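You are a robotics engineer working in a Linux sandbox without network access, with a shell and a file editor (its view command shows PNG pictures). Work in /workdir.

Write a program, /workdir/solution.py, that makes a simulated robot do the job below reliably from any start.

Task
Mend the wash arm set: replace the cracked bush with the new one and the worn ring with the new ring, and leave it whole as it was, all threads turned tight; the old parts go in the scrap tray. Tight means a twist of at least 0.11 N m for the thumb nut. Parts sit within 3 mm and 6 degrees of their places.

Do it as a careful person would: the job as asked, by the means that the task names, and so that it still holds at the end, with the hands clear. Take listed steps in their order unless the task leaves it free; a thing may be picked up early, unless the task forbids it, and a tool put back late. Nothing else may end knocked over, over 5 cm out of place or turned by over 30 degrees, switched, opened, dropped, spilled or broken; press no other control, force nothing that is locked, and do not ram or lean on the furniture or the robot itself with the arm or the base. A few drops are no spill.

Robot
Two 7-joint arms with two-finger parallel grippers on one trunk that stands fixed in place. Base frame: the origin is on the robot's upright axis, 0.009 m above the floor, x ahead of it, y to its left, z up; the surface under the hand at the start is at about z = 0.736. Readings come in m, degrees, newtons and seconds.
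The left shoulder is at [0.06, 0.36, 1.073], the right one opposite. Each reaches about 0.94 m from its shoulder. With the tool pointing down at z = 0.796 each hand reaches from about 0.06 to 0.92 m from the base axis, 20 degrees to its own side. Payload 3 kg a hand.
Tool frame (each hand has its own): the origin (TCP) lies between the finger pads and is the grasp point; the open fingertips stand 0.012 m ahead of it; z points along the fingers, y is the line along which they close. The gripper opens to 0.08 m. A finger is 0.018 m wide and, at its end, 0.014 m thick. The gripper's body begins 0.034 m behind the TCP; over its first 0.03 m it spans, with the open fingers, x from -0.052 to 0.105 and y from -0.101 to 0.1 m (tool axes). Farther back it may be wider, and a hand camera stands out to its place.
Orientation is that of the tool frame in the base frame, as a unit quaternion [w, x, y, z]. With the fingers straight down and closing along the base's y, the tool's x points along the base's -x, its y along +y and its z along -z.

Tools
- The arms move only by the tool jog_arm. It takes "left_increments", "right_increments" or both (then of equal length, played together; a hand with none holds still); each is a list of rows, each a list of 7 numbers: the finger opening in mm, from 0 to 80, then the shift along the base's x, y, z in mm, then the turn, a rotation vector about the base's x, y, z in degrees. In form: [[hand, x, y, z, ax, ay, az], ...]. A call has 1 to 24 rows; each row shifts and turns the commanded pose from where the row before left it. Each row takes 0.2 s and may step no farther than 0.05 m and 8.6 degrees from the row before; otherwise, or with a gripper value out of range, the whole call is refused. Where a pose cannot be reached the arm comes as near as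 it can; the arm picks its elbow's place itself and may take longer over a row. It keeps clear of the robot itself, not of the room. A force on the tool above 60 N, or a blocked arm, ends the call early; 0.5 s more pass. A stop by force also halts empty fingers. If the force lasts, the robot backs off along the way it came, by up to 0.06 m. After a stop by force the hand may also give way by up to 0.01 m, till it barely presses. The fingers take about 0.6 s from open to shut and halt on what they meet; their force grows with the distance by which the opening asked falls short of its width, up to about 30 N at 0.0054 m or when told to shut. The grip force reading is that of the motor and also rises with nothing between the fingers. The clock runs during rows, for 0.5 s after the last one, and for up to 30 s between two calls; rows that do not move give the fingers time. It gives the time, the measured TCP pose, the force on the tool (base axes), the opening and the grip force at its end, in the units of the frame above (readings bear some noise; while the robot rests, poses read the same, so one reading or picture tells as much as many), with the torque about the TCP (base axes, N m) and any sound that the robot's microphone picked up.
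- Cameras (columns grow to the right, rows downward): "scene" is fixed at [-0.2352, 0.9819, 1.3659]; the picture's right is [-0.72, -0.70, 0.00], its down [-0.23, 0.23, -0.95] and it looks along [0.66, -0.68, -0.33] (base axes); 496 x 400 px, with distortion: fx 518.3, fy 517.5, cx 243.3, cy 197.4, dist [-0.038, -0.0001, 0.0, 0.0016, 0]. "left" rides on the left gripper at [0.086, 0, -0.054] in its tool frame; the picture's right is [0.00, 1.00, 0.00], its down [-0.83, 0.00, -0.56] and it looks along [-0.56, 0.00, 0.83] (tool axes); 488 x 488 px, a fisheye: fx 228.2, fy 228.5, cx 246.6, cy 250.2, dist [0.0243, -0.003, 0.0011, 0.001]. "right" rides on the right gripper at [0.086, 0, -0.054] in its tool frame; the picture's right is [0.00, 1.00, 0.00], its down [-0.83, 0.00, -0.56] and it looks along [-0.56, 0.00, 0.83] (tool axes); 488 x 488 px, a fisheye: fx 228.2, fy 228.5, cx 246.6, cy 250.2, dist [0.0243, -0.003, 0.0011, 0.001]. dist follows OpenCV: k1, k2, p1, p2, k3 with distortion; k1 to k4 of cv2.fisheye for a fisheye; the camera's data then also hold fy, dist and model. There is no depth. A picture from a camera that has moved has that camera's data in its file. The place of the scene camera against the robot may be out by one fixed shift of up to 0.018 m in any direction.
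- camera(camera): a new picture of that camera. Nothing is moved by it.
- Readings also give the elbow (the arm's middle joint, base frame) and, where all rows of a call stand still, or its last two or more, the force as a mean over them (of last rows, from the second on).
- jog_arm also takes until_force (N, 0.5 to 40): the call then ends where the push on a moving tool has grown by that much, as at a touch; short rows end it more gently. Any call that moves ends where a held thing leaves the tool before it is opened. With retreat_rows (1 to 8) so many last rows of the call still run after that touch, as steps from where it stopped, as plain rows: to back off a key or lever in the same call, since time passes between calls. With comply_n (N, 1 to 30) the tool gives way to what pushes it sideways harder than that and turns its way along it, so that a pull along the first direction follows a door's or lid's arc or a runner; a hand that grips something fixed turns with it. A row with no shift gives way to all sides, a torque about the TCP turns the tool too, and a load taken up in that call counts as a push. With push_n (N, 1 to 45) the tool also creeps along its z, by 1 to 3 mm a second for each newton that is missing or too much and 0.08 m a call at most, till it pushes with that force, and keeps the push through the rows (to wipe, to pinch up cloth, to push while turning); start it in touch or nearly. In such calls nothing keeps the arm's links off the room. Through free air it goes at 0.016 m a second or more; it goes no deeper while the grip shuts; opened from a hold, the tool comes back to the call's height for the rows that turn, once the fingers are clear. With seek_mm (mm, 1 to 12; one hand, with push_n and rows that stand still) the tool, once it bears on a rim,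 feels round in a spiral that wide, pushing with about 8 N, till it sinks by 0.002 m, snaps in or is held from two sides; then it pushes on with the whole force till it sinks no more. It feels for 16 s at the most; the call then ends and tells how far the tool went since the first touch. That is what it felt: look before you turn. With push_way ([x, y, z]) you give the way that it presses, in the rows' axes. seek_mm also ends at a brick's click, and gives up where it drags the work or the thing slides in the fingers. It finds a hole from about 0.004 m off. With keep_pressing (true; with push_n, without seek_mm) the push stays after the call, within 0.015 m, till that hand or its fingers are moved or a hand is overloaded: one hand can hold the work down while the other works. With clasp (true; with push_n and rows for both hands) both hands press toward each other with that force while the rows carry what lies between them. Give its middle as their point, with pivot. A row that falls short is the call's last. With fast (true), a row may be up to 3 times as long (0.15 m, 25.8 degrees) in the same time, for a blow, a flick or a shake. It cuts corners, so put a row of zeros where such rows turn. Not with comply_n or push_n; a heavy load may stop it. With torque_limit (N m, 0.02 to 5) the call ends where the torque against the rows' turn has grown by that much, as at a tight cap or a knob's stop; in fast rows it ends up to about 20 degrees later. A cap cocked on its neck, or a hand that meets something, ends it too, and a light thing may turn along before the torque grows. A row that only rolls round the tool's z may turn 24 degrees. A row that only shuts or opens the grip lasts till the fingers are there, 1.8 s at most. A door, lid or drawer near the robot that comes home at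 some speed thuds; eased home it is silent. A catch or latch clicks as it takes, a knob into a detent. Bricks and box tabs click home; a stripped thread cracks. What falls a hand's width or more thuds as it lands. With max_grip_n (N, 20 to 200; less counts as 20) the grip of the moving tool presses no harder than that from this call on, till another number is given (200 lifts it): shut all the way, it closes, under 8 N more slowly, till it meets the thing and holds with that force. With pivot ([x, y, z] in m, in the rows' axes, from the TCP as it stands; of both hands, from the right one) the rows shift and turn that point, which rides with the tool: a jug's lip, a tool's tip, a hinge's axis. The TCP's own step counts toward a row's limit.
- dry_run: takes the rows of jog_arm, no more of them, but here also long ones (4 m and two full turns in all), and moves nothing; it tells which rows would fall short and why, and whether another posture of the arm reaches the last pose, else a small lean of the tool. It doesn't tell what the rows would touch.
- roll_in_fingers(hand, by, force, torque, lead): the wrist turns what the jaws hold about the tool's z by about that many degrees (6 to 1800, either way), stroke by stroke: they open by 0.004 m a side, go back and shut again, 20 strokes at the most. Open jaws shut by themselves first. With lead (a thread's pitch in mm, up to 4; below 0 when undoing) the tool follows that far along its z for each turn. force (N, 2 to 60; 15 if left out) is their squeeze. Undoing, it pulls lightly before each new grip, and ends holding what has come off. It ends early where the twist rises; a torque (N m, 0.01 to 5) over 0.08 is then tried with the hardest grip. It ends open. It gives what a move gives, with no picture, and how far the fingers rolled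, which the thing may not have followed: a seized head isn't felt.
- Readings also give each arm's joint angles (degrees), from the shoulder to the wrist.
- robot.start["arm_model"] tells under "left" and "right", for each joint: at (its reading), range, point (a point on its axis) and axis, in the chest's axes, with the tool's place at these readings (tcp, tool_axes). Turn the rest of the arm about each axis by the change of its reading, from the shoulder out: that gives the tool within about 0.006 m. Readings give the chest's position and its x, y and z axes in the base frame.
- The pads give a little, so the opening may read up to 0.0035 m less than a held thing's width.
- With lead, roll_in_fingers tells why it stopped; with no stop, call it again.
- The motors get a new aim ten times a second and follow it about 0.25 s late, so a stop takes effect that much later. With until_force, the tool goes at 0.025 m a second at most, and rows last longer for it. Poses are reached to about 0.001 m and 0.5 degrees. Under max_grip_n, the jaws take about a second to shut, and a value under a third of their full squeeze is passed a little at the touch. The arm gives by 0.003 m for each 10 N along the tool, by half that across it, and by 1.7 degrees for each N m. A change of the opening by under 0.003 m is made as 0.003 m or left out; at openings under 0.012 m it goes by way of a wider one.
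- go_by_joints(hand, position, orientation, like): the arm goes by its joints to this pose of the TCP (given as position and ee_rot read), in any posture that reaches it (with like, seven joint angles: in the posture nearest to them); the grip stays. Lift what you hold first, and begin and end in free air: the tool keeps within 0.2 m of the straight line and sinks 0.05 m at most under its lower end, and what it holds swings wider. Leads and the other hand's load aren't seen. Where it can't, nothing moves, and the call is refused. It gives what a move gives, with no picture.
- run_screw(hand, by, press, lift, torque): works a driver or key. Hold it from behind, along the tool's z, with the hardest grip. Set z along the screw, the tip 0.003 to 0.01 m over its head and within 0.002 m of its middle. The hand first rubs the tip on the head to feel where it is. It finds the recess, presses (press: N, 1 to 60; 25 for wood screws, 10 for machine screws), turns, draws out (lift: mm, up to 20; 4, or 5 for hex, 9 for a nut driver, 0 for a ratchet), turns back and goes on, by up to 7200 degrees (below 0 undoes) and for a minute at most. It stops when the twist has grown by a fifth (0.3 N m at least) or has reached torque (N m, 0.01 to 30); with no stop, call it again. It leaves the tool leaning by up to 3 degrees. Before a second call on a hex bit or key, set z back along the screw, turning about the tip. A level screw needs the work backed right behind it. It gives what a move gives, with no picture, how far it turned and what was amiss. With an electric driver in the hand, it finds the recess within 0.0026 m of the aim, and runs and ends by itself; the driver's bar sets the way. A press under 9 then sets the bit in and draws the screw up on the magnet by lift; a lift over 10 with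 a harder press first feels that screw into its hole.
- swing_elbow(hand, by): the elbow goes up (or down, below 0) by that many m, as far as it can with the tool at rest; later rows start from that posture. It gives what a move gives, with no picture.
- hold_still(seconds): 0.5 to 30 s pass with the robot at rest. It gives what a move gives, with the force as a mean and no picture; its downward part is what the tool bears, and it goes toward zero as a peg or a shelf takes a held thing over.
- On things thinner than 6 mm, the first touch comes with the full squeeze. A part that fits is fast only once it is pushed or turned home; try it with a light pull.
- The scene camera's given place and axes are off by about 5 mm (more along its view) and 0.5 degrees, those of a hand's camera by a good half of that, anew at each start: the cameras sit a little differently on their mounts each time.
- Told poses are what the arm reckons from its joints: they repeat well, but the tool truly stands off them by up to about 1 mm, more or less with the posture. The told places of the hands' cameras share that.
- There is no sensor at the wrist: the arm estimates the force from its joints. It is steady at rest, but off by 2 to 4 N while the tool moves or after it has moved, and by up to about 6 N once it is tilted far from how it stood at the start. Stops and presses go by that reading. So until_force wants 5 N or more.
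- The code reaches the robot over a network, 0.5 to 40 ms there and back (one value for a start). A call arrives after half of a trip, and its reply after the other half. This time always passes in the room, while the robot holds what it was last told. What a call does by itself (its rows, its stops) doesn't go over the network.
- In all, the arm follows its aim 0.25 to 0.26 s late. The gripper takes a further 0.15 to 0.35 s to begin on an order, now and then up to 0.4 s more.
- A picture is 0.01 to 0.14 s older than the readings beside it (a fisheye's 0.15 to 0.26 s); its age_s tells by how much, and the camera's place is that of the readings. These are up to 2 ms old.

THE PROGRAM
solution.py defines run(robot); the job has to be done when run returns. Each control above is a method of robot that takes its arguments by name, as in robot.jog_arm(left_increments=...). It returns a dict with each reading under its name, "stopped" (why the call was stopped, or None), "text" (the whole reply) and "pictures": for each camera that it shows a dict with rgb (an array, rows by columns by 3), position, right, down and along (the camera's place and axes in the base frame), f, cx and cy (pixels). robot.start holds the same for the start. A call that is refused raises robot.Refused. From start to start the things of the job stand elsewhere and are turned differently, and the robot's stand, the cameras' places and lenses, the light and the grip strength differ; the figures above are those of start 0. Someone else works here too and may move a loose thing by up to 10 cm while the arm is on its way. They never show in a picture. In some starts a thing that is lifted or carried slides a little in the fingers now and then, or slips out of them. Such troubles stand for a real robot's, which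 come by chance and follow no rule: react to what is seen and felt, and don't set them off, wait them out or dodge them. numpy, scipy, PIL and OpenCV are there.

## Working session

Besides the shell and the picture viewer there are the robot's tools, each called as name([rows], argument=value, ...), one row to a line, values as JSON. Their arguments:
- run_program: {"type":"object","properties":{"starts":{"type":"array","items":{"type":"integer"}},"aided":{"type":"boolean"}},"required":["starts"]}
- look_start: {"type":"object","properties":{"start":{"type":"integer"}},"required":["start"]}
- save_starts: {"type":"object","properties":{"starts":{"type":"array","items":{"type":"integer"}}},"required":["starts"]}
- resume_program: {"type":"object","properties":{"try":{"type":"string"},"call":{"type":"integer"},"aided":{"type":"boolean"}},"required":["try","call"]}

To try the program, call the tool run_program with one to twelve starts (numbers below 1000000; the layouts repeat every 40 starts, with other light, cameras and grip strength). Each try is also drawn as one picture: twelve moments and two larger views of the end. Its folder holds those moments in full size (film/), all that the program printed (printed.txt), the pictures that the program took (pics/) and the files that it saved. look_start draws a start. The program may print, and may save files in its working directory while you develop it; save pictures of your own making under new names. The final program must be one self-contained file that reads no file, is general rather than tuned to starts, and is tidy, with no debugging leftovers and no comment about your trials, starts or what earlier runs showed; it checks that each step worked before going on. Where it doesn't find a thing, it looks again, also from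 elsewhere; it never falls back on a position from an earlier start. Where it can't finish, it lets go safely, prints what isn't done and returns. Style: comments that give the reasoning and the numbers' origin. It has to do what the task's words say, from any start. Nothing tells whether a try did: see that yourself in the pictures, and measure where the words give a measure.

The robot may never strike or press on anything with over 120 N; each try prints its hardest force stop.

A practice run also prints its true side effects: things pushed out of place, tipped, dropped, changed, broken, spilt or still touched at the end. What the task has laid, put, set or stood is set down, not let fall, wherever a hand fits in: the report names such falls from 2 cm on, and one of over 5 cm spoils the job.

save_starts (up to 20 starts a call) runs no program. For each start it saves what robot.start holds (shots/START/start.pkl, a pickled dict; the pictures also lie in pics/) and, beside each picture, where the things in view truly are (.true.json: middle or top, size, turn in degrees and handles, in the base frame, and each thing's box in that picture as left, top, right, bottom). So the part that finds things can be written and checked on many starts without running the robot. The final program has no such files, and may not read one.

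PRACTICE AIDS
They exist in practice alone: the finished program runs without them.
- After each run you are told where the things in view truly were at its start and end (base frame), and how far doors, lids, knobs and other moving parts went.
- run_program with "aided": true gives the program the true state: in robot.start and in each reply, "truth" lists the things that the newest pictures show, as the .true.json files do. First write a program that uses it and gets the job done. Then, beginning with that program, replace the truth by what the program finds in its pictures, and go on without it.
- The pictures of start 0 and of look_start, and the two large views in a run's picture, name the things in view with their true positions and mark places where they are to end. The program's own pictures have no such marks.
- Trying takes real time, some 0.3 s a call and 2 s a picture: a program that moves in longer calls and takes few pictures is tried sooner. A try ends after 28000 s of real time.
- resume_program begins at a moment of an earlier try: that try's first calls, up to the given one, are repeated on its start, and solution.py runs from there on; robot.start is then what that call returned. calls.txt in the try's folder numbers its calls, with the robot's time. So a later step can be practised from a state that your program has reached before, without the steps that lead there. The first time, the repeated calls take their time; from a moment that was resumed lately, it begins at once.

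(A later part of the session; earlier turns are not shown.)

```bash
cd /workdir && sed -n 1,560p dev/sol.py
```

```text
"""Mend the wash arm set: swap its cracked bush and worn ring for the new ones.

The set is a stack on the spindle of a loose stand. From the foot up: bush, grey
wash arm, ring, steel rinse arm, thumb nut. The hand nearer to the stand strips the
stack and builds it up again. The other hand fetches and carries what the first
cannot reach; a part changes hands, or grips, by being laid down on the green board.

Everything is found in the hand cameras, by fitting the edges of a model to the
picture. Nothing is trusted to stay put: each part is looked at right before it is
gripped, and its place in the fingers is measured before it is set down.

Lengths are in mm, angles in degrees and forces in N. The sizes of the things were
measured in calibrated pictures; those of the hand come from the robot's data.
"""
import time
from dataclasses import dataclass, field, replace
from functools import cached_property, lru_cache
from itertools import islice
from typing import Callable, NamedTuple

import cv2
import numpy as np
from scipy.spatial.transform import Rotation

CARRY = 166        # TCP over the board in transit: a held part passes 10 over the nut
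CLOSE_LOOK = 55    # height over the grip from which a lying part is measured
LEAN = 47          # tool lean at which the palm passes the spindle to reach the bush
MARGIN = 3         # least gap planned to anything that is not to be touched
TOUCH = 7          # a touch: over the force estimate's error of 2 to 4 N
SETTLE = 0.45      # s: a picture is up to 0.26 s old, and the arm sways a little longer
PITCH = 1.25       # the stud's M8 thread
TIGHT = 0.25       # N m: the 0.11 asked for, and a margin for the wrist's estimate
STROKE = 264       # one turn of the wrist on the nut, of the 328 that its joint has
WRIST = 212        # from the TCP back to where the wrist's axes meet
STRETCH = 797      # from the shoulder to there; the arm is at its end at 805
MOVED = 130        # how far round its last place a thing is sought: it may have been moved by 100
ATTEMPTS = 8       # grips that one part may take on its way, changes of hand included

UP = np.array([0.0, 0.0, 1.0])


class Mishap(Exception):
    """A step went wrong in a way that a fresh look and another attempt can mend."""


class Stuck(Exception):
    """The job cannot go on."""


class Buried(Stuck):
    """A part lies where no hand can grip it."""


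# ---------------------------------------------------------------------------------
# Geometry
# ---------------------------------------------------------------------------------

def turn(x=0.0, y=0.0, z=0.0):
    """The matrix of a rotation vector."""
    return cv2.Rodrigues(np.radians([float(x), y, z]))[0]


def turn_vector(matrix):
    return Rotation.from_matrix(matrix).as_rotvec(degrees=True)


def wrap(angle, period=360):
    return (angle + period / 2) % period - period / 2


def apart(a, b):
    """Horizontal distance."""
    return np.linalg.norm(np.asarray(a)[..., :2] - np.asarray(b)[..., :2], axis=-1)


def grid(*axes):
    return np.stack(np.meshgrid(*axes, indexing="ij"), -1).reshape(-1, len(axes)).astype(float)


class Pose:
    """A frame: its origin p and its axes R."""

    def __init__(self, p=(0, 0, 0), R=np.eye(3)):
        self.p, self.R = np.array(p, float), R

    def world(self, points):
        return np.asarray(points, float) @ self.R.T + self.p

    def local(self, points):
        return (np.asarray(points, float) - self.p) @ self.R

    def __matmul__(self, other):
        return Pose(self.world(other.p), self.R @ other.R)

    def inverse(self):
        return Pose(-self.p @ self.R, self.R.T)

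    def nudged(self, by):
        """Shifted by by[:3] and turned by by[3:], both in its own axes."""
        return self @ Pose(by[:3], turn(*by[3:]))

    def toward(self, other, share):
        return Pose(self.p + share * (other.p - self.p), turn(*share * turn_vector(other.R @ self.R.T)) @ self.R)

    def differs(self, other, lever):
        """By how much the frames differ at the origin, or by their turn at the end of a lever."""
        turned = np.radians(np.linalg.norm(turn_vector(other.R @ self.R.T)))
        return max(np.linalg.norm(other.p - self.p), lever * turned)

    @property
    def yaw(self):
        return np.degrees(np.arctan2(-self.R[0, 1], self.R[1, 1]))

    @property
    def tilt(self):
        return np.degrees(np.arccos(min(1, self.R[2, 2])))


def upright(p, yaw):
    return Pose(p, turn(z=yaw))


class Solid(NamedTuple):
    """A box, or the upright cylinder that fills it."""
    low: tuple
    high: tuple
    round: bool = False

    def gap(self, points):
        """How far points stay from it as they come down from above."""
        low, high = np.array(self.low), np.array(self.high)
        off, half = abs(points[:, :2] - (low + high)[:2] / 2), (high - low)[:2] / 2
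        beside = np.hypot(*off.T) - half[0] if self.round else (off - half).max(1)
        return np.maximum(beside, points[:, 2] - high[2]).min()

    def hides(self, eye, points):
        """Which of the points lie behind it."""
        rays = points - eye + 1e-9
        a, b = (self.low - eye) / rays, (self.high - eye) / rays
        enter, leave = np.minimum(a, b).max(-1), np.maximum(a, b).min(-1)
        return (enter < leave) & (0 < leave) & (leave < 0.99)

    def points(self):
        """Points throughout it, closer together than the spindle is thick."""
        if self.round:
            return np.vstack([circle(self.high[0], z, 16)[:, :3] for z in (self.low[2], self.high[2])])
        return grid(*(np.linspace(a, b, int((b - a) / 14) + 2) for a, b in zip(self.low, self.high)))


def block(half_x, half_y, z0, z1):
    return Solid((-half_x, -half_y, z0), (half_x, half_y, z1))


def post(radius, z0, z1):
    return Solid((-radius, -radius, z0), (radius, radius, z1), True)


# ---------------------------------------------------------------------------------
# Models. An outline is an array of edge points, each followed by the edge's
# direction, as seen from an eye. A thing's origin is the middle of its foot, and
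# its x runs along its long side.
# ---------------------------------------------------------------------------------

def line(a, b, step=3.0):
    a, b = np.array(a, float), np.array(b, float)
    length = np.linalg.norm(b - a)
    count = max(2, int(length / step))
    along = (np.arange(count)[:, None] + 0.5) / count
    return np.hstack([a + along * (b - a), np.tile((b - a) / length, (count, 1))])


def circle(radius, z, count=48, x=0):
    angle = np.arange(count) * 2 * np.pi / count
    out = np.column_stack([np.cos(angle), np.sin(angle), np.zeros(count)])
    return np.hstack([radius * out + (x, 0, z), np.cross(UP, out)])


def both_ends(edges):
    """The edges, and the same again half a turn round."""
    edges = np.vstack(edges)
    return np.vstack([edges, edges * (-1, -1, 1, -1, -1, 1)])


def rectangle(x, y, z, step=4, corner=0):
    return both_ends([line((x, corner - y, z), (x, y - corner, z), step), line((x - corner, y, z), (corner - x, y, z), step)])


def grazing(eye, radius, side):
    """Where a ray from the eye grazes a circle round the origin, in the plane."""
    angle = np.arctan2(eye[1], eye[0]) + side * np.arccos(min(1, radius / np.hypot(*eye)))
    return radius * np.array([np.cos(angle), np.sin(angle)])


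def drum(eye, radius, z0, z1, bore):
    """An upright cylinder with a bore: its top, its flanks and the near side of its foot."""
    edges = [circle(radius, z1), circle(bore, z1, 24)]
    if np.hypot(*eye[:2]) > 1.5 * radius:
        foot = circle(radius, z0)
        edges.append(foot[foot[:, :2] @ eye[:2] > radius ** 2])
        for side in (1, -1):
            flank = grazing(eye[:2], radius, side)
            edges.append(line((*flank, z0), (*flank, z1), 2))
    return np.vstack(edges)


def rod(eye, stations, z0, z1, rounding):
    """The flanks of a level bar with rounded corners on either side of a hub; stations are (x, half width)."""
    edges = []
    for side in (1, -1):
        ends = []
        for x, half in stations:
            z = z0 + rounding if side * eye[1] > half else z1 - rounding
            corner = np.array([side * (half - rounding), z])
            ends.append((x, *(corner + grazing(eye[1:] - corner, rounding, -side))))
        edges += [line(a, b, 4) for a, b in zip(ends, ends[1:])]
    return np.vstack(edges + [edge * (-1, 1, 1, -1, 1, 1) for edge in edges])


def wash_arm_outline(eye):
    edges = [rod(eye, [(26, 16.8), (60, 18.4), (145, 10.9)], 0, 18.1, 2.2), drum(eye, 25, 0, 28, 8.4)]
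    for end in (149.8, -149.8):
        z = 2 if eye[0] / end > 1 else 16       # from beyond it, the lower corner stands out
        edges.append(line((end, -7, z), (end, 7, z), 1.2))
    for x, y in ((50, 0), (80, 3), (110, 0), (137, 3)):     # the nozzles' slots
        edges.append(both_ends([line((x + side, y - 3, 20.2), (x + side, y + 3, 20.2), 1.5) for side in (1, -1)]))
    return np.vstack(edges)


def rinse_arm_outline(eye):
    marks = [line((139.5, -5, 16), (139.5, 5, 16), 1)]
    marks += [circle(4.9, 16.5, 12, x) for x in (45, 78, 111)]  # the brass nozzles
    tubes, caps = rod(eye, [(20, 6.5), (128, 6.5)], 3.5, 16.5, 6.5), rod(eye, [(131, 7.5), (139, 7.5)], 2.5, 17.5, 3)
    return np.vstack([both_ends(marks), tubes, caps, drum(eye, 18, 0, 22, 8.4)])


def tray_outline(eye):
    """Its rim and the near side of its foot, without the round corners."""
    rim, foot = (rectangle(64, 48.8, z, corner=8) for z in (28.3, 3.5))
    return np.vstack([rim, foot[np.cross(eye - foot[:, :3], foot[:, 3:])[:, 2] > 0]])


def board_outline(eye):
    return rectangle(*BOARD, 0, 12)


def finger_outline(opening):
    """The black pads and white fingers as the hand's own camera sees them, in tool axes."""
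    ends = np.array([[(9, 9.2, -4), (9, 9.2, 8)], [(9, 14.1, -4), (9, 14.1, 8)],
                     [(9, 1, 9), (9, 8, 9)], [(-9, 1, -5.5), (-9, 7, -5.5)],
                     [(7, 9.2, -4.8), (-7, 9.2, -4.8)], [(9, 15.3, -6), (9, 24.9, -20)]])
    ends[..., 1] += opening / 2
    return np.vstack([line(*(pair * (1, side, 1)), 1.2) for pair in ends for side in (1, -1)])


def hand_solids(opening):
    """In tool axes: palm, wrist, the box opposite the camera, and the splayed fingers."""
    solids = [block(20, 102, -100, -33), block(45, 45, -200, -100),
              Solid((-53, -18, -100), (-20, 18, -44))]
    for side in (1, -1):
        for inner, outer, z0, z1 in ((0, 14.5, -5, 12), (3, 21, -14, -5), (9, 28, -33, -14)):
            y0, y1 = sorted(side * (opening / 2 + y) for y in (inner, outer))
            solids.append(Solid((-10, y0, z0), (10, y1, z1)))
    return solids


@lru_cache
def hand_points(opening):
    camera = Solid((20, -24, -100), (112, 24, -46))
    return np.vstack([solid.points() for solid in hand_solids(opening) + [camera]])


@dataclass(eq=False)
class Thing:
    name: str
    outline: Callable
    solids: list
    patch: np.ndarray     # level points on its upper side that show its colour
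    colour: tuple         # logs of red to green, blue to green and green to the board's
    long: bool = True     # whether its yaw matters
    pose: Pose = field(default=None, kw_only=True)
    doubt: float = field(default=10, kw_only=True)      # how far off that pose may be

    def facing(self, pose, yaw):
        """Of the poses that look like the given one, the nearest to yaw."""
        return pose @ Pose(R=turn(z=yaw + self.long * wrap(pose.yaw - yaw, 180) - pose.yaw))


@dataclass(eq=False)
class Part(Thing):
    width: float = 0      # between the jaws
    seat: float = 0       # its foot over the board when it sits on the spindle
    grip: float = 16      # TCP over its foot: the fingertips, 12 lower, stay off the board
    back: float = 0       # TCP from its bore, towards the camera
    lean: float = 0       # of the tool, at the spindle
    dropped: bool = False
    places: list = field(default_factory=list)      # where it has been brought to be laid down

    @property
    def height(self):
        return max(solid.high[2] for solid in self.solids)

    @cached_property
    def points(self):
        return np.vstack([solid.points() for solid in self.solids])


def round_part(name, colour, radius, height, bore=9, neck=0, **handling):
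    return Part(name, lambda eye: drum(eye, radius, neck, height, bore), [post(radius, 0, height)],
                circle((radius + bore) / 2, height, 16)[:, :3], colour, False, 2 * radius, **handling)


def make_bush(name, colour):
    return round_part(name, colour, 21, 16, seat=40, grip=16.5, lean=LEAN)


def make_ring(name, colour):
    # Any lower, and the palm would stand on the stud while the ring is in its seat.
    return round_part(name, colour, 15, 14, seat=84, grip=16.5)


def make_nut():
    return round_part("thumb nut", (0.02, -0.02, -1.0), 18, 18, bore=4, neck=5, seat=SHAFT)


def make_wash_arm():
    # Its hub sits too deep for the fingers, so it is held by a blade, so far out
    # that the box on the hand's back passes the spindle by 8.
    patch = both_ends([line((30, y, 17), (140, y, 17), 12) for y in (-8, 8)])[:, :3]
    return Part("grey wash arm", wash_arm_outline, [post(25, 0, 28), block(150, 19, 2, 22)], patch,
                (-0.03, 0.03, -0.15), width=38, seat=56, grip=14.5, back=69)


def make_rinse_arm():
    # Steel mirrors whatever is round it; only the brass nozzles have a colour of their own.
    patch = both_ends([circle(2, 18, 4, x) for x in (45, 78, 111)])[:, :3]
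    return Part("steel rinse arm", rinse_arm_outline, [post(18, 0, 22), block(140, 8, 0, 21)], patch,
                (0.19, -0.87, -0.33), width=36, seat=98, grip=15)


def make_stand():
    base = rectangle(*PLATE)
    return Thing("stand", lambda eye: base, [block(75, 60, 0, 13), post(14, 0, 40), post(8, 0, STUD)],
                 rectangle(66, 50, PLATE[2], 12)[:, :3], (0.02, -0.05, 0.2))


def make_whole_set():
    """The stand with all on it, known by its plate and its nut."""
    stand, nut = make_stand(), make_nut()

    def outline(eye):
        return np.vstack([stand.outline(eye), nut.outline(eye - nut.seat * UP) + (0, 0, nut.seat, 0, 0, 0)])

    return replace(stand, outline=outline, solids=[post(21, 13, 98), block(150, 19, 58, 78), block(140, 8, 98, 119)])


def make_tray():
    walls = [Solid((-65, y, 0), (65, y + 4, 30)) for y in (-50, 46)]
    walls += [Solid((x, -50, 0), (x + 4, 50, 30)) for x in (-65, 61)]
    return Thing("scrap tray", tray_outline, walls, grid(range(-54, 55, 12), range(-40, 41, 10), [29]), (0.75, -0.17, -0.65))


BOARD = np.array([175, 440])    # half sizes of the green board; its x points away from the robot
BOARD_THICKNESS = 6
BOARD_COLOUR = (-0.39, -0.29)   # its logs of red and blue to green where grey things look grey
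PLATE = (74.3, 58.8, 12.4)      # half sizes and height of the top of the stand's plate, inside its bevel
SHAFT, STUD = 121, 133          # heights at which the spindle's shaft and its thread end
TRAY_FLOOR = 4
DIM = 0.1                       # likeness of colour that will do in the shadow of the hand
# Other things stand behind the board and beside it, so the hand keeps out of there.
OFF_LIMITS = [Solid((178, -250, 0), (500, 250, 280)), Solid((-100, -800, 0), (300, -435, 150))]


# ---------------------------------------------------------------------------------
# Vision
# ---------------------------------------------------------------------------------

def sample(image, pixels):
    pixels = np.asarray(pixels, np.float32)
    values = cv2.remap(image, pixels.reshape(len(pixels), -1, 2), None, cv2.INTER_LINEAR)
    return values.reshape(pixels.shape[:-1] + image.shape[2:])


def gradients(image):
    return cv2.Scharr(image, -1, 1, 0) / 32, cv2.Scharr(image, -1, 0, 1) / 32


def edge_directions(log_image, blur):
    """Each pixel's edge direction as cosine and sine of twice its angle.

    Contrast beyond 3 % a pixel counts no more, so that faint edges weigh as much as
    glaring ones, and grain next to nothing.
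    """
    gx, gy = gradients(log_image)
    tensor = np.dstack([(gy * gy - gx * gx).sum(2), -2 * (gx * gy).sum(2), (gx * gx + gy * gy).sum(2)])
    tensor = cv2.GaussianBlur(tensor, (0, 0), blur)
    return tensor[..., :2] / (tensor[..., 2:] + 0.03 ** 2)


def doubled(directions):
    angle = 2 * np.arctan2(directions[..., 1], directions[..., 0])
    return np.stack([np.cos(angle), np.sin(angle)], -1)


def is_green(log_colours):
    red, green, blue = np.moveaxis(log_colours, -1, 0)
    return (green - red > 0.14) & (green - blue > 0.1) & (green > np.log(45))


class View:
    """A picture from a hand's camera. mount corrects the camera's told place, in tool axes."""

    def __init__(self, picture, tool):
        self.lens, self.tool = picture, tool
        self.hand = []      # the hand's own solids, as far as they are to hide things
        axes = np.column_stack([picture["right"], picture["down"], picture["along"]])
        self.told = tool.inverse() @ Pose(1000 * np.asarray(picture["position"]), axes)
        self.set_mount(Pose())
        image = cv2.GaussianBlur(np.asarray(picture["rgb"], np.float32), (0, 0), 0.7)
        self.gradients = gradients(image)
        self.log = np.log(image + 5)
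        # Exposure and colour cast change from picture to picture; the board is the reference.
        green = self.log[is_green(self.log)]
        self.grey = (np.median(green, 0) - np.insert(BOARD_COLOUR, 1, 0) if len(green) > 2000
                     else np.log([140.0] * 3))

    def set_mount(self, mount):
        self.mount, self.camera = mount, self.tool @ mount @ self.told

    def project(self, points):
        lens, seen = self.lens, self.camera.local(points)
        off_axis = np.hypot(seen[..., 0], seen[..., 1]) + 1e-9
        angle = np.arctan2(off_axis, seen[..., 2])
        scale = angle * np.polyval([*lens["dist"][::-1], 1], angle ** 2) / off_axis
        return seen[..., :2] * scale[..., None] * (lens["f"], lens["fy"]) + (lens["cx"], lens["cy"])

    def sees(self, points, blockers=()):
        """Which points lie in the image circle, behind neither the hand nor a (pose, solids)."""
        pixels, size = self.project(points), len(self.log)
        seen = (apart(pixels, (self.lens["cx"], self.lens["cy"])) < 0.52 * size)
        seen &= (abs(pixels - size / 2) < size / 2 - 4).all(-1)
        for pose, solids in [(self.tool, self.hand), *blockers]:
            eye, local = pose.local(self.camera.p), pose.local(points[seen])
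            seen[seen] = ~np.any([solid.hides(eye, local) for solid in solids], 0)
        return seen

    def likeness(self, log_colours, colour):
        """From 0 to 1. Strong colours vary more with the light, and brightness most."""
        red, green, blue = np.moveaxis(log_colours - self.grey, -1, 0)
        spread = [0.13 + 0.25 * np.hypot(*colour[:2])] * 2 + [0.45 + 0.3 * abs(colour[2])]
        off = (np.stack([red - green, blue - green, green], -1) - colour) / spread
        return np.exp(-0.5 * (off ** 2).sum(-1))

    @cached_property
    def edge_field(self):
        return edge_directions(self.log, 1.3)

    def best_shift(self, edges, pose, shifts):
        """Of the shifts in tool axes, the one at which the edges run most like the picture's: (agreement, pose)."""
        shifts = shifts @ self.tool.R.T
        points = pose.world(edges[:, :3]) + shifts[:, None]
        pixels = self.project(points)
        expected = doubled(self.project(points + 0.1 * edges[:, 3:] @ pose.R.T) - pixels)
        agreement = (sample(self.edge_field, pixels) * expected).sum(-1).mean(1)
        return agreement.max(), Pose(pose.p + shifts[agreement.argmax()], pose.R)

    def nearest_edges(self, points, directions, reach):
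        """For each model point the best edge within reach pixels: its pixel, normal and weight."""
        pixels = self.project(points)
        normals = (self.project(points + 0.1 * directions) - pixels)[:, ::-1] * (-1, 1)
        normals /= np.linalg.norm(normals, axis=1, keepdims=True) + 1e-12
        offsets = np.arange(-reach - 0.5, reach + 0.6, 0.5)
        across = pixels[:, None] + offsets[:, None] * normals[:, None]
        slope = sum(sample(g, across) * normals[:, None, k, None] for k, g in enumerate(self.gradients))
        slope = cv2.GaussianBlur(np.linalg.norm(slope, axis=-1), (3, 1), 0)
        before, at, after = slope[:, :-2], slope[:, 1:-1], slope[:, 2:]
        peaks = at * ((at > before) & (at >= after)) * np.exp(-(offsets[1:-1] / reach) ** 2)
        peak = np.arange(len(points)), peaks.argmax(1)
        before, at, after, found = before[peak], at[peak], after[peak], peaks[peak] > 0
        offset = offsets[peak[1] + 1] + found * 0.25 * (before - after) / np.minimum(before - 2 * at + after, -1e-6)
        # Grain makes slopes of 1 to 2 grey levels a pixel.
        return pixels + offset[:, None] * normals, normals, found * at ** 2 / (at ** 2 + 2.5 ** 2)

    def plan(self, centre, radius, cell):
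        """A level square of points round centre, the colours seen there and which are seen."""
        axis = np.arange(-(radius // cell), radius // cell + 1) * cell
        points = centre + np.dstack([*np.meshgrid(axis, axis), np.zeros((len(axis),) * 2)])
        seen = cv2.resize(np.float32(self.sees(points[::3, ::3])), points.shape[:2]) > 0.9
        return points, sample(self.log, self.project(points)), seen

    def candidates(self, thing, centre, radius, allowed, count=6):
        """Likely poses of an upright thing at allowed places within radius of centre, at centre's height.

        The picture is flattened onto the level of the thing's upper side. There it
        looks the same wherever it lies, so one template of edges and colour finds it.
        """
        cell, level = 2.0, thing.patch[0, 2]
        edges = thing.outline(np.array([0.1, 0, 1000]))
        edges = edges[abs(edges[:, 2] - level) < 7]
        rim = int(np.hypot(*edges[:, :2].T).max() / cell) + 1
        points, colours, seen = self.plan(centre + level * UP, radius + rim * cell, cell)
        layers = np.dstack([edge_directions(colours, 0.7), self.likeness(colours, thing.colour)])
        layers = np.float32(layers * seen[..., None])
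        yaws = np.arange(0, 180, 2.0) if thing.long else [self.tool.yaw]
        scores = []
        for yaw in yaws:
            template, axes = np.zeros((2 * rim + 1, 2 * rim + 1, 3), np.float32), turn(z=yaw)
            x, y = np.rint(edges[:, :3] @ axes.T / cell).astype(int).T[:2] + rim
            np.add.at(template[..., :2], (y, x), doubled(edges[:, 3:] @ axes.T) / len(edges))
            x, y = np.rint(thing.patch @ axes.T / cell).astype(int).T[:2] + rim
            np.add.at(template[..., 2], (y, x), 0.6 / len(x))
            scores.append(cv2.matchTemplate(layers, template, cv2.TM_CCORR))
        score, best_yaw, points = np.max(scores, 0), np.argmax(scores, 0), points[rim:-rim, rim:-rim]
        score[~allowed(points)] = -1
        poses = []
        for _ in range(count):
            at = np.unravel_index(score.argmax(), score.shape)
            poses.append(upright(points[at] - level * UP, yaws[best_yaw[at]]))
            score[apart(points, points[at]) < 12] = -1
        return poses


class Fit(NamedTuple):
    pose: Pose
    match: float      # the share of the visible outline that lies on an edge
    visible: float    # the share of the outline that is in view


def fit(views, outline, pose, play, solids=(), blockers=(), reaches=(8, 5, 3, 2), mount_play=(0,) * 6):
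    """Move an outline onto the edges in the views.

    play is the expected error of pose, as three shifts and three turns in its own axes;
    0 fixes one. mount_play frees the views' mount in the same way. solids are the
    thing's own, which hide parts of its outline. Each round looks for edges in a
    narrower band, and edges that disagree with the rest lose their weight.
    """
    play, mounts = np.array([*play, *mount_play], float), [view.mount for view in views]
    free, state, pairs = np.flatnonzero(play), np.zeros(12), []

    def misses(state):
        placed = pose.nudged(state[:6])
        for view, mount in zip(views, mounts):
            view.set_mount(mount.nudged(state[6:]))
        return np.concatenate([((view.project(placed.world(points)) - pixels) * normals).sum(1)
                               for view, points, pixels, normals, _ in pairs])

    for reach in reaches:
        placed, pairs, shares = pose.nudged(state[:6]), [], []
        for view in views:
            edges = outline(placed.local(view.camera.p))
            seen = view.sees(placed.world(edges[:, :3]), [*blockers, (placed, solids)])
            shares.append(seen.mean())
            if seen.sum() > 12:
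                points, directions = edges[seen, :3], edges[seen, 3:] @ placed.R.T
                pairs.append((view, points, *view.nearest_edges(placed.world(points), directions, reach)))
        if not pairs:
            return Fit(placed, 0, 0)
        strength, miss = np.concatenate([pair[-1] for pair in pairs]), misses(state)
        slopes = np.column_stack([(misses(state + 0.05 * np.eye(12)[k]) - miss) / 0.05 for k in free])
        step = np.zeros(len(free))
        for scale in np.geomspace(reach / 2, max(0.5, reach / 6), 6):
```

```bash
cd /workdir && sed -n 560,1100p dev/sol.py
```

```text
        for scale in np.geomspace(reach / 2, max(0.5, reach / 6), 6):
            weighted = slopes.T * strength / (1 + ((miss + slopes @ step) / scale) ** 2) ** 2
            step = -np.linalg.solve(weighted @ slopes + np.diag(play[free] ** -2),
                                    weighted @ miss + state[free] / play[free] ** 2)
        state[free] += step
        miss = misses(state)
    return Fit(pose.nudged(state[:6]), np.mean(strength * np.exp(-miss ** 2)), np.mean(shares))


def sight_fingers(view, opening):
    """Where the fingers appear to be, as a nudge of the tool, or None if they can't be made out.

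    The camera sits up to 8 mm off its told place. The fingers are always in the picture
    and their true place is known, so they tell that error.
    """
    edges = finger_outline(opening)
    shifts = grid(np.arange(-9, 10, 3), np.arange(-9, 10), np.arange(-9, 10)) @ turn(y=36).T  # x along the view
    _, guess = view.best_shift(edges, view.tool, shifts)
    found = fit([view], lambda eye: edges, guess, (3, 3, 3, 0.3, 0, 0.3), reaches=(4, 3, 2))
    seen = view.tool.inverse() @ found.pose
    return np.append(seen.p, turn_vector(seen.R)) if found.match > 0.7 else None


def find_board(views, height):
    """The board's pose (origin in the middle of its top), from a rough height; or None."""
    green = False
    for view in views:
        points, colours, seen = view.plan(np.array([650, 0, height]), 750, 5)
        green = green | (seen & is_green(colours))
    green = cv2.morphologyEx(np.uint8(green), cv2.MORPH_OPEN, np.ones((3, 3)))
    count, labels, stats, _ = cv2.connectedComponentsWithStats(green)
    fits = []
    for label in 1 + np.argsort(-stats[1:, cv2.CC_STAT_AREA])[:2]:
        middle, _, angle = cv2.minAreaRect(np.float32(points[labels == label][:, :2]))
        fits.append(fit(views, board_outline, upright((*middle, height), wrap(angle, 90)),
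                        (20, 20, 20, 0, 0, 5), reaches=(16, 12, 8, 5, 3)))
    found = max(fits, key=lambda found: found.match, default=None)
    return found.pose if found and found.match > 0.35 else None


# ---------------------------------------------------------------------------------
# Motion
# ---------------------------------------------------------------------------------

@dataclass(frozen=True)
class Aim:
    """A place of the TCP. Upright, the camera looks along yaw; lean lifts the camera's side."""
    p: np.ndarray
    yaw: float
    lean: float = 0

    @property
    def tool(self):
        return Pose(self.p, turn(z=self.yaw) @ turn(y=self.lean + 180))

    def at(self, z):
        return replace(self, p=np.append(self.p[:2], z))

    def raised(self, by):
        return self.at(self.p[2] + by)


class Hand:
    """One arm: its latest readings, what it holds, and its moves."""

    def __init__(self, robot, side):
        self.robot, self.side = robot, side
        self.sign = 1 if side == "left" else -1
        self.shoulder = np.array([60.0, 360 * self.sign, 1073])
        self.jaws = 80            # the opening asked for
        self.part = None          # what it holds
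        self.hold = None          # that part's pose in tool axes
        self.resting = False
        self.mount = Pose()
        self.sightings = []       # of the fingers, for the mount
        self.calibrated = False
        self.read(robot.start)

    def read(self, reply, sent=None, way=np.zeros(3)):
        """Take in the readings after a call that was to bring the tool along way to the pose sent.

        Rows add to the commanded pose, round which the tool strays by 0.5. That pose is
        not told, so it is kept track of; rows from the measured one would add the strays up.
        """
        w, x, y, z = reply[f"{self.side}_ee_rot"]
        self.tool = Pose(1000 * np.array(reply[f"{self.side}_position"]), Rotation.from_quat([x, y, z, w]).as_matrix())
        self.opening = 1000 * reply[f"{self.side}_opening"]
        self.stopped = reply.get("stopped") or ""
        fell_short = any("out of reach" in key for key in reply)
        if sent and (self.stopped or fell_short):
            sent = Pose(sent.p + way * (way @ (self.tool.p - sent.p)), sent.R)
            sent = sent if sent.differs(self.tool, 100) < 3 else None
        self.sent = sent or self.tool
        if self.part:
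            self.part.pose = self.tool @ self.hold
            if self.opening < self.part.width - 6:     # the pads give by 3.5 at most
                part, self.part = self.part, None
                part.dropped = True
                raise Mishap(f"the {part.name} slipped out of the fingers")
        if fell_short:
            raise Mishap(f"the {self.side} hand fell short")

    def yaw_at(self, p, roll):
        """The yaw at p with the wrist rolled so far from the arm's line; it rolls from -219 to 109."""
        out = p - self.shoulder
        return np.degrees(np.arctan2(out[1], out[0])) + self.sign * roll

    def posed(self, aim):
        """The tool's pose at an aim. At arm's length it points outward by up to 4 degrees, which gains 15."""
        tool = aim.tool
        out = tool.world((0, 0, -WRIST)) - self.shoulder
        stretch = np.linalg.norm(out)
        by = np.clip(np.degrees((stretch - STRETCH) / WRIST), 0, 4)
        return Pose(tool.p, turn(*by * np.cross(out / stretch, UP)) @ tool.R)

    def aim_at(self, p, offset, yaw, lean=0):
        """The aim that brings the point offset, in tool axes, to p."""
        rough = Aim(p - Aim(p, yaw, lean).tool.R @ offset, yaw, lean)
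        return replace(rough, p=p - self.posed(rough).R @ offset)

    @property
    def aim(self):
        middle = self.yaw_at(self.sent.p, -55)
        yaw = middle + wrap(self.sent.yaw - middle)
        x, _, z = turn(z=-yaw) @ self.sent.R[:, 2]
        lean = np.degrees(np.arctan2(-x, -z))
        return Aim(self.sent.p, yaw, next((usual for usual in (0, LEAN) if abs(lean - usual) < 7), lean))

    def view(self, picture):
        """A picture of this hand's camera as a View; the first few also calibrate the mount."""
        view = View(picture, self.tool)
        if not self.calibrated and self.opening > 50:
            sighting = sight_fingers(view, self.opening)
            if sighting is not None:
                self.sightings.append(sighting)
                self.mount = Pose().nudged(np.median(self.sightings, 0)).inverse()
                self.calibrated = len(self.sightings) == 4
        view.hand = hand_solids(self.opening)
        view.set_mount(self.mount)
        return view

    def look(self):
        time.sleep(SETTLE)
        return self.view(self.robot.camera(camera=self.side)["pictures"][self.side])

    def rows(self, route, step, swing):
        """Rows through the aims of a route, none longer than step or turning more than swing."""
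        rows, start, last = [], self.aim, self.sent
        for end in route:
            askew = turn_vector(last.R @ self.posed(start).R.T)
            tilts = sum(self.posed(aim).differs(aim.tool, 180 / np.pi) for aim in (start, end))
            turns = np.hypot(end.yaw - start.yaw, end.lean - start.lean) + np.linalg.norm(askew)
            count = 1 + int(max(np.linalg.norm(end.p - start.p) / step, turns / (swing - min(tilts, swing / 2))))
            for share in np.arange(1, count + 1) / count:
                tool = self.posed(Aim(start.p + share * (end.p - start.p), start.yaw + share * (end.yaw - start.yaw),
                                      start.lean + share * (end.lean - start.lean)))
                tool.R = turn(*(1 - share) * askew) @ tool.R
                rows.append([self.jaws, *(tool.p - last.p), *turn_vector(tool.R @ last.R.T)])
                last = tool
            start = end
        return np.array(rows)

    def can_reach(self, route):
        reply = self.robot.dry_run(**{f"{self.side}_increments": self.rows(route, 200, 30)[:24].tolist()})
        return "every row is in reach" in reply["text"]

    def jog(self, rows, **options):
        rows, sent = np.array(rows, float), self.sent
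        for row in rows:
            sent = Pose(sent.p + row[1:4], turn(*row[4:]) @ sent.R)
        self.resting = False
        reply = self.robot.jog_arm(**{f"{self.side}_increments": rows.tolist()}, **options)
        self.read(reply, sent, rows[-1, 1:4] / (np.linalg.norm(rows[-1, 1:4]) + 1e-6))

    def go(self, *route, step=42):
        """Through free air."""
        rows = self.rows(route, step, 8.4)
        for first in range(0, len(rows), 24):
            self.jog(rows[first:first + 24])
            if self.stopped:
                raise Mishap(f"the {self.side} hand was stopped: {self.stopped}")
        # Nothing holds the tool back here, so what differs is an error in keeping track.
        self.sent = self.sent.toward(self.tool, 0.15 if self.sent.differs(self.tool, 100) < 3 else 1)

    def lower(self, *route):
        """Down among the things, at 0.1 m/s: should it meet one, the late stop adds at most 40 N to the 60."""
        self.go(*route, step=20)

    def feel(self, *route, force=TOUCH):
        """Slowly, up to a touch. Tells whether there was one."""
        self.jog(self.rows(route, 20, 4), until_force=force)
        behind = self.tool.p - self.sent.p
        if self.stopped or np.linalg.norm(behind) < 3:
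            return bool(self.stopped)
        # At full stretch the arm gives by 1 mm a newton, so it can be held back without a stop.
        self.jog([[self.jaws, *behind, 0, 0, 0]])
        return True

    def seek(self):
        """Press down lightly, feeling round in a spiral, till what is held sinks over what it bears on."""
        still = {f"{self.side}_increments": [[self.jaws, 0, 0, 0, 0, 0, 0]]}
        self.read(self.robot.jog_arm(**still, push_n=8, push_way=[0, 0, -1], seek_mm=4))

    def set_jaws(self, opening):
        self.jaws = opening
        self.jog([[opening, 0, 0, 0, 0, 0, 0]])

    def grasp(self, part):
        self.set_jaws(0)
        if not -4 < self.opening - part.width < 3:
            raise Mishap(f"the jaws shut to {self.opening:.0f} mm, not on the {part.name}")
        self.take(part)

    def take(self, part):
        """Note that the part is held. The jaws centre what they grip by its middle."""
        self.part, self.hold = part, self.tool.inverse() @ part.facing(part.pose, self.tool.yaw)
        if not part.back:
            self.hold.p[1] = 0

    def release(self, room):
        part, self.part = self.part, None
        part.dropped = False
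        self.set_jaws(part.width + room)

    def roll(self, opening, by, rise, **options):
        """Set the jaws, then roll about the tool's axis, in rows of the 24 degrees allowed for that."""
        self.jaws, count = opening, int(abs(by) / 23.9) + 1
        row = [opening, 0, 0, rise / count, *-self.sent.R[:, 2] * by / count]
        self.jog([[opening, 0, 0, 0, 0, 0, 0]] + [row] * count, **options)


# ---------------------------------------------------------------------------------
# The work place: where things are, and where there is room
# ---------------------------------------------------------------------------------

class Find(NamedTuple):
    score: float      # 1 if all of the thing is in view, and agrees in edges and colour
    pose: Pose
    doubt: float


def best(finds):
    return max(filter(None, finds), key=lambda found: found.score, default=None)


class Bench:
    def __init__(self, board):
        self.board = board
        self.stand, self.tray = make_stand(), make_tray()
        self.nut, self.rinse_arm, self.wash_arm = make_nut(), make_rinse_arm(), make_wash_arm()
        self.old_bush = make_bush("cracked bush", (0.24, -0.5, -0.1))
        self.old_ring = make_ring("worn ring", (0.09, -0.4, 0.15))
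        self.new_bush = make_bush("new bush", (0, 0, 0.4))
        self.new_ring = make_ring("new ring", (-0.38, 0.35, -0.15))
        self.things = [self.stand, self.tray, self.nut, self.rinse_arm, self.wash_arm,
                       self.old_bush, self.old_ring, self.new_bush, self.new_ring]
        self.stack = []           # the parts on the spindle, from the foot up

    def overhang(self, p):
        """How far p lies beyond the board's nearest edge, and the way out across that edge."""
        local = self.board.local(p)[:2]
        axis = (abs(local) - BOARD).argmax()
        return abs(local[axis]) - BOARD[axis], np.sign(local[axis]) * self.board.R[:, axis]

    def floor(self, p):
        """The height of the tray's floor, the stand's plate, the board or the table under p."""
        if self.in_tray(p):
            return self.board.p[2] + TRAY_FLOOR
        if (abs(self.stand.pose.local(p)[:2]) < PLATE[:2]).all():
            return self.board.p[2] + PLATE[2]
        return self.board.p[2] - BOARD_THICKNESS * (self.overhang(p)[0] > 0)

    def grounded(self, thing, pose):
        return upright((*pose.p[:2], self.floor(pose.p) if isinstance(thing, Part) else self.board.p[2]), pose.yaw)

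    def ways_to_lie(self, thing, pose):
        """How a thing may lie at about that pose: at the board's edge on it, beside it or tipped over it."""
        flat, (beyond, out) = self.grounded(thing, pose), self.overhang(pose.p)
        if thing.long or not -10 < beyond < thing.width / 2 + 10:
            return [flat]
        beyond = np.clip(beyond, 0, thing.width / 2)
        slope, on_board = BOARD_THICKNESS / (beyond + thing.width / 2), np.append(pose.p[:2], self.board.p[2])
        return [Pose(on_board, flat.R), Pose(on_board - BOARD_THICKNESS * UP, flat.R),
                Pose(on_board - beyond * slope * UP, turn(*np.degrees(np.arctan(slope)) * np.cross(UP, out)) @ flat.R)]

    def may_lie_at(self, thing, p):
        """Stand and tray are on the board or overhang its front; parts may also lie before or beside it."""
        x, y, _ = np.moveaxis(self.board.local(p), -1, 0)
        if isinstance(thing, Part):
            return x < BOARD[0] - 15
        return (-BOARD[0] - 20 < x) & (x < BOARD[0] - 45) & (abs(y) < BOARD[1])

    def in_tray(self, p):
        return bool(self.tray.pose) and (abs(self.tray.pose.local(p)[:2]) < (55, 40)).all()

    def seat(self, part):
        return self.stand.pose @ Pose(part.seat * UP)

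    def place(self, thing, pose):
        if thing is self.stand:
            for part in self.stack:
                part.pose = pose @ thing.pose.inverse() @ part.pose
        thing.pose = pose

    def blockers(self, *but):
        return [(thing.pose, thing.solids) for thing in self.things if thing.pose and thing not in but]

    def gap(self, points, blockers):
        """The least distance of points to the blockers and to what is off limits."""
        return min(solid.gap(upright(pose.p, pose.yaw).local(points))
                   for pose, solids in [*blockers, (self.board, OFF_LIMITS)] for solid in solids)

    def confirm(self, view, thing, guesses, play, least_likeness=0.25):
        """The best Find from any of the guesses that agrees in edges and colour, or None."""
        finds, blockers = [], self.blockers(thing)
        for guess in guesses:
            pose, match, visible = fit([view], thing.outline, guess, play, thing.solids, blockers)
            patch = pose.world(thing.patch)
            patch = patch[view.sees(patch, blockers)]
            if match > 0.4 and visible > 0.3 and len(patch):
                likeness = view.likeness(sample(view.log, view.project(patch)), thing.colour).mean()
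                # A ray that is a little off misses by more the longer and the flatter it is.
                doubt = (0.5 + (np.linalg.norm(pose.p - view.camera.p) / 200) ** 2) / visible
                if likeness > least_likeness:
                    finds.append(Find(match + 0.3 * (likeness - 1) + 0.2 * (visible - 1), pose, doubt))
        return best(finds)

    def find(self, view, thing, radius):
        """The Find of a thing that stands or lies, or None.

        It is sought where it was and, unless it is plain to see there, within radius.
        """
        def guesses(pose):
            top, eye = thing.patch.mean(0), view.camera.p
            ray = pose.world(top) - eye
            for way in self.ways_to_lie(thing, pose):     # each moved so that its top stays on the ray
                yield Pose(way.p + eye + ray * (way.world(top) - eye)[2] / ray[2] - way.world(top), way.R)

        tilt = 2 * (not thing.long)
        play = (5, 5, isinstance(thing, Part), tilt, tilt, 5 * thing.long)
        tried = list(guesses(thing.pose)) if thing.pose else []
        found = self.confirm(view, thing, tried, play)
        if not found or found.score < 0.68:
            centre = np.append((thing.pose or self.board).p[:2], self.board.p[2])
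            for candidate in view.candidates(thing, centre, radius, lambda p: self.may_lie_at(thing, p)):
                tried += guesses(candidate)
            found = self.confirm(view, thing, tried, play)
        return found and found._replace(pose=thing.facing(found.pose, (thing.pose or found.pose).yaw))

    def find_held(self, view, part):
        """The Find of a part in the fingers, or None. Between flat pads it can only slide and pitch."""
        hold, slides = view.tool.inverse() @ part.pose, grid(np.arange(-9, 10, 1.5), [0], np.arange(-6, 19, 1.5))
        edges = part.outline(part.pose.local(view.camera.p))
        edges = edges[view.sees(part.pose.world(edges[:, :3]), [(part.pose, part.solids)])]
        trials = [view.best_shift(edges, view.tool @ Pose(R=turn(y=pitch)) @ hold, slides) for pitch in range(-36, 37, 3)]
        guesses = [pose for _, pose in sorted(trials, key=lambda trial: -trial[0])[:8]]
        play = (3, 0.3, 3, 0.5, 8, 1.5 * part.long)
        stayed, slid = (self.confirm(view, part, poses, play, DIM) for poses in ([part.pose], guesses))
        return slid if slid and not (stayed and stayed.score > slid.score - 0.03) else stayed

    def locate(self, thing, *views, radius=MOVED):
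        """Measure a thing anew, in the view that shows it best; tells whether it was found."""
        found = best(self.find(view, thing, radius) for view in views)
        if found:
            self.place(thing, found.pose)
            thing.doubt = found.doubt
        return bool(found)

    def follow(self, thing, view):
        """Like locate, but unless the thing has plainly moved, what was known keeps its weight."""
        found = self.find(view, thing, MOVED)
        if found:
            _, pose, doubt = found
            if pose.differs(thing.pose, 100 * thing.long) > 1.5 * doubt:
                thing.doubt = MOVED
            self.place(thing, thing.pose.toward(pose, thing.doubt ** 2 / (thing.doubt ** 2 + doubt ** 2)))
            thing.doubt = min(thing.doubt, doubt)
        return bool(found)

    def locate_on_spindle(self, view, part, heights):
        """Update a part that is on the spindle, with its foot at about one of the heights."""
        yaws = [0, -8, 8, -16, 16] if part.long else [0]
        turned = wrap(part.pose.yaw - self.stand.pose.yaw, 180)
        guesses = [self.stand.pose @ upright(height * UP, turned + yaw) for height in heights for yaw in yaws]
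        # The bores have up to 1 mm of play on the spindle.
        found = self.confirm(view, part, guesses, (0.5, 0.5, 2, 0, 0, 5 * part.long), DIM)
        if found and apart(found.pose.p, self.stand.pose.p) < 6:
            part.pose = found.pose
            return True
        return False

    def refresh(self, view, *but):
        """Keep up with all that lies near the hand and in plain view."""
        for thing in self.things:
            if thing.pose and thing not in (*self.stack, *but) and apart(thing.pose.p, view.tool.p) < 300:
                blockers = self.blockers(thing, *(self.stack if thing is self.stand else ()))
                if view.sees(thing.pose.world(thing.patch), blockers).mean() > 0.8:
                    self.follow(thing, view)


# ---------------------------------------------------------------------------------
# The job
# ---------------------------------------------------------------------------------

class Job:
    def __init__(self, robot):
        self.robot = robot
        self.hands = [Hand(robot, "left"), Hand(robot, "right")]
        self.bench = None
        self.main = None          # the hand that works at the spindle

    def steps(self):
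        return [
            ("find the set, the new parts and the tray", self.survey),
            ("take the thumb nut off", lambda: self.lay_aside(self.bench.nut)),
            ("take the rinse arm off", lambda: self.lay_aside(self.bench.rinse_arm)),
            ("put the worn ring in the tray", lambda: self.scrap(self.bench.old_ring)),
            ("take the wash arm off", lambda: self.lay_aside(self.bench.wash_arm)),
            ("put the cracked bush in the tray", lambda: self.scrap(self.bench.old_bush)),
            ("fit the new bush", lambda: self.mount(self.bench.new_bush)),
            ("lay the new ring ready", lambda: self.lay_ready(self.bench.new_ring)),
            ("lay the thumb nut ready", lambda: self.lay_ready(self.bench.nut)),
            ("put the wash arm back", lambda: self.mount(self.bench.wash_arm)),
            ("fit the new ring", lambda: self.mount(self.bench.new_ring)),
            ("put the rinse arm back", lambda: self.mount(self.bench.rinse_arm)),
            ("screw the thumb nut on tight", lambda: self.mount(self.bench.nut)),
            ("check that the rinse arm is still in line", lambda: self.line_up(self.bench.rinse_arm)),
            ("check that the old parts are still in the tray", self.check_tray),
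        ]

    # ----- getting about

    @property
    def carry(self):
        return self.bench.board.p[2] + CARRY

    def along_board(self, hand):
        """The yaw at which the hand's camera is on its own side and looks along the board."""
        return self.bench.board.yaw - 90 * hand.sign

    def nearer_hand(self, thing):
        return min(self.hands, key=lambda hand: apart(hand.shoulder, thing.pose.p))

    def route(self, hand, aim, start=None):
        """Up, over and to the aim at carrying height or above."""
        start, aim = start or hand.aim, aim.at(max(aim.p[2], self.carry))
        route = [start.at(self.carry)] if start.p[2] < self.carry - 3 else []

        def drawn_in(point):
            # Upright, the tool reaches 800; leaning it has to start well inside that.
            out = (point.p - hand.shoulder) * min(1, 700 / apart(point.p, hand.shoulder))
            return Aim(hand.shoulder + out, point.yaw).at(self.carry + 10)

        if start.lean > LEAN / 2 > aim.lean:
            route.append(drawn_in(start))
        elif start.lean < LEAN / 2 < aim.lean:
            route.append(drawn_in(aim))
        elif hand.part and hand.part.long and abs(aim.yaw - start.yaw) > 10:
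            route.append(replace(start.at(self.carry), yaw=aim.yaw))     # swing it where it lay
        return route + [aim]

    def rest(self, hand):
        """Out to the hand's own side, 300 over the board, clear of the work and the other arm."""
        if not hand.resting:
            hand.go(*self.route(hand, Aim(np.array([400, 530 * hand.sign, self.carry + 134]), 0)))
            hand.resting = True

    def travel(self, hand, aim):
        for other in self.hands:
            if other is not hand:
                self.rest(other)
        hand.go(*self.route(hand, aim))

    def first_in_reach(self, options):
        """The first (hand, aim, ...) that the arm can go down to and come back from, or None."""
        for option in options:
            hand, aim = option[:2]
            for other in self.hands:
                if other is not hand:
                    self.rest(other)
            back = self.route(hand, replace(aim, lean=0), aim)[:-1]
            if hand.can_reach(self.route(hand, aim) + [aim] + back):
                return option
        return None

    # ----- looking

    def survey(self):
        views = [hand.view(self.robot.start["pictures"][hand.side]) for hand in self.hands]
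        whole = make_whole_set()
        for x in (500, 620, 400, None):
            # The table is told to be at about 736; the fit finds the board's true height.
            board = find_board(views, 750)
            if board:
                self.bench = bench = Bench(board)
                if bench.locate(whole, *views, radius=300):
                    break
            if x is None:
                raise Stuck("the board with the stand is not to be seen")
            for hand in self.hands:
                hand.go(Aim(np.array([x, 220 * hand.sign, 1080]), 0))
            views = [hand.look() for hand in self.hands]
        self.main = self.nearer_hand(whole)
        views += self.calibrate(whole)
        bench.stand.pose, bench.stand.doubt = whole.pose, 1.5
        bench.stack = [bench.old_bush, bench.wash_arm, bench.old_ring, bench.rinse_arm, bench.nut]
        for part in bench.stack:
            part.pose = bench.seat(part)
        for thing in (bench.tray, bench.new_bush, bench.new_ring):
            if not bench.locate(thing, *views, radius=480):
                self.search(thing)

    def calibrate(self, whole):
        """Look at the whole set from three sides, for its height and the turn of the camera's mount.

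        A bore has to meet the spindle within about 1 mm. The fingers tell the camera's place
        well enough for that, but not its pitch, which shows when opposite views have to agree.
        """
        bench, hand, views = self.bench, self.main, []
        for _ in range(ATTEMPTS):
            before = whole.pose
            yaw = [bench.board.yaw, self.along_board(hand), hand.yaw_at(before.p, -55) - STROKE / 2][len(views)]
            ahead = 0 if views else -70
            self.travel(hand, Aim(before.p + bench.board.R @ (ahead, 0, CARRY - ahead), yaw))
            view = hand.look()
            if not bench.locate(whole, view):
                self.search(whole)
            views = views + [view] if apart(before.p, whole.pose.p) < (8 if views else 30) else []
            if len(views) == 3:
                break
        else:
            raise Stuck("the stand does not stay in its place")
        found = fit(views, whole.outline, whole.pose, (3, 3, 5, 0, 0, 2), whole.solids,
                    reaches=(10, 8, 5, 3, 2), mount_play=(0.1, 0.1, 0.1, 0.3, 0.3, 0.3))
        if found.match < 0.5 or not hand.sightings:
            raise Stuck("the views of the set do not agree")
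        hand.mount, hand.calibrated = views[-1].mount, True
        whole.pose, bench.board.p[2] = found.pose, found.pose.p[2]
        bench.board = fit(views, board_outline, bench.board, (5, 5, 0, 0, 0, 0.5)).pose
        return views
```

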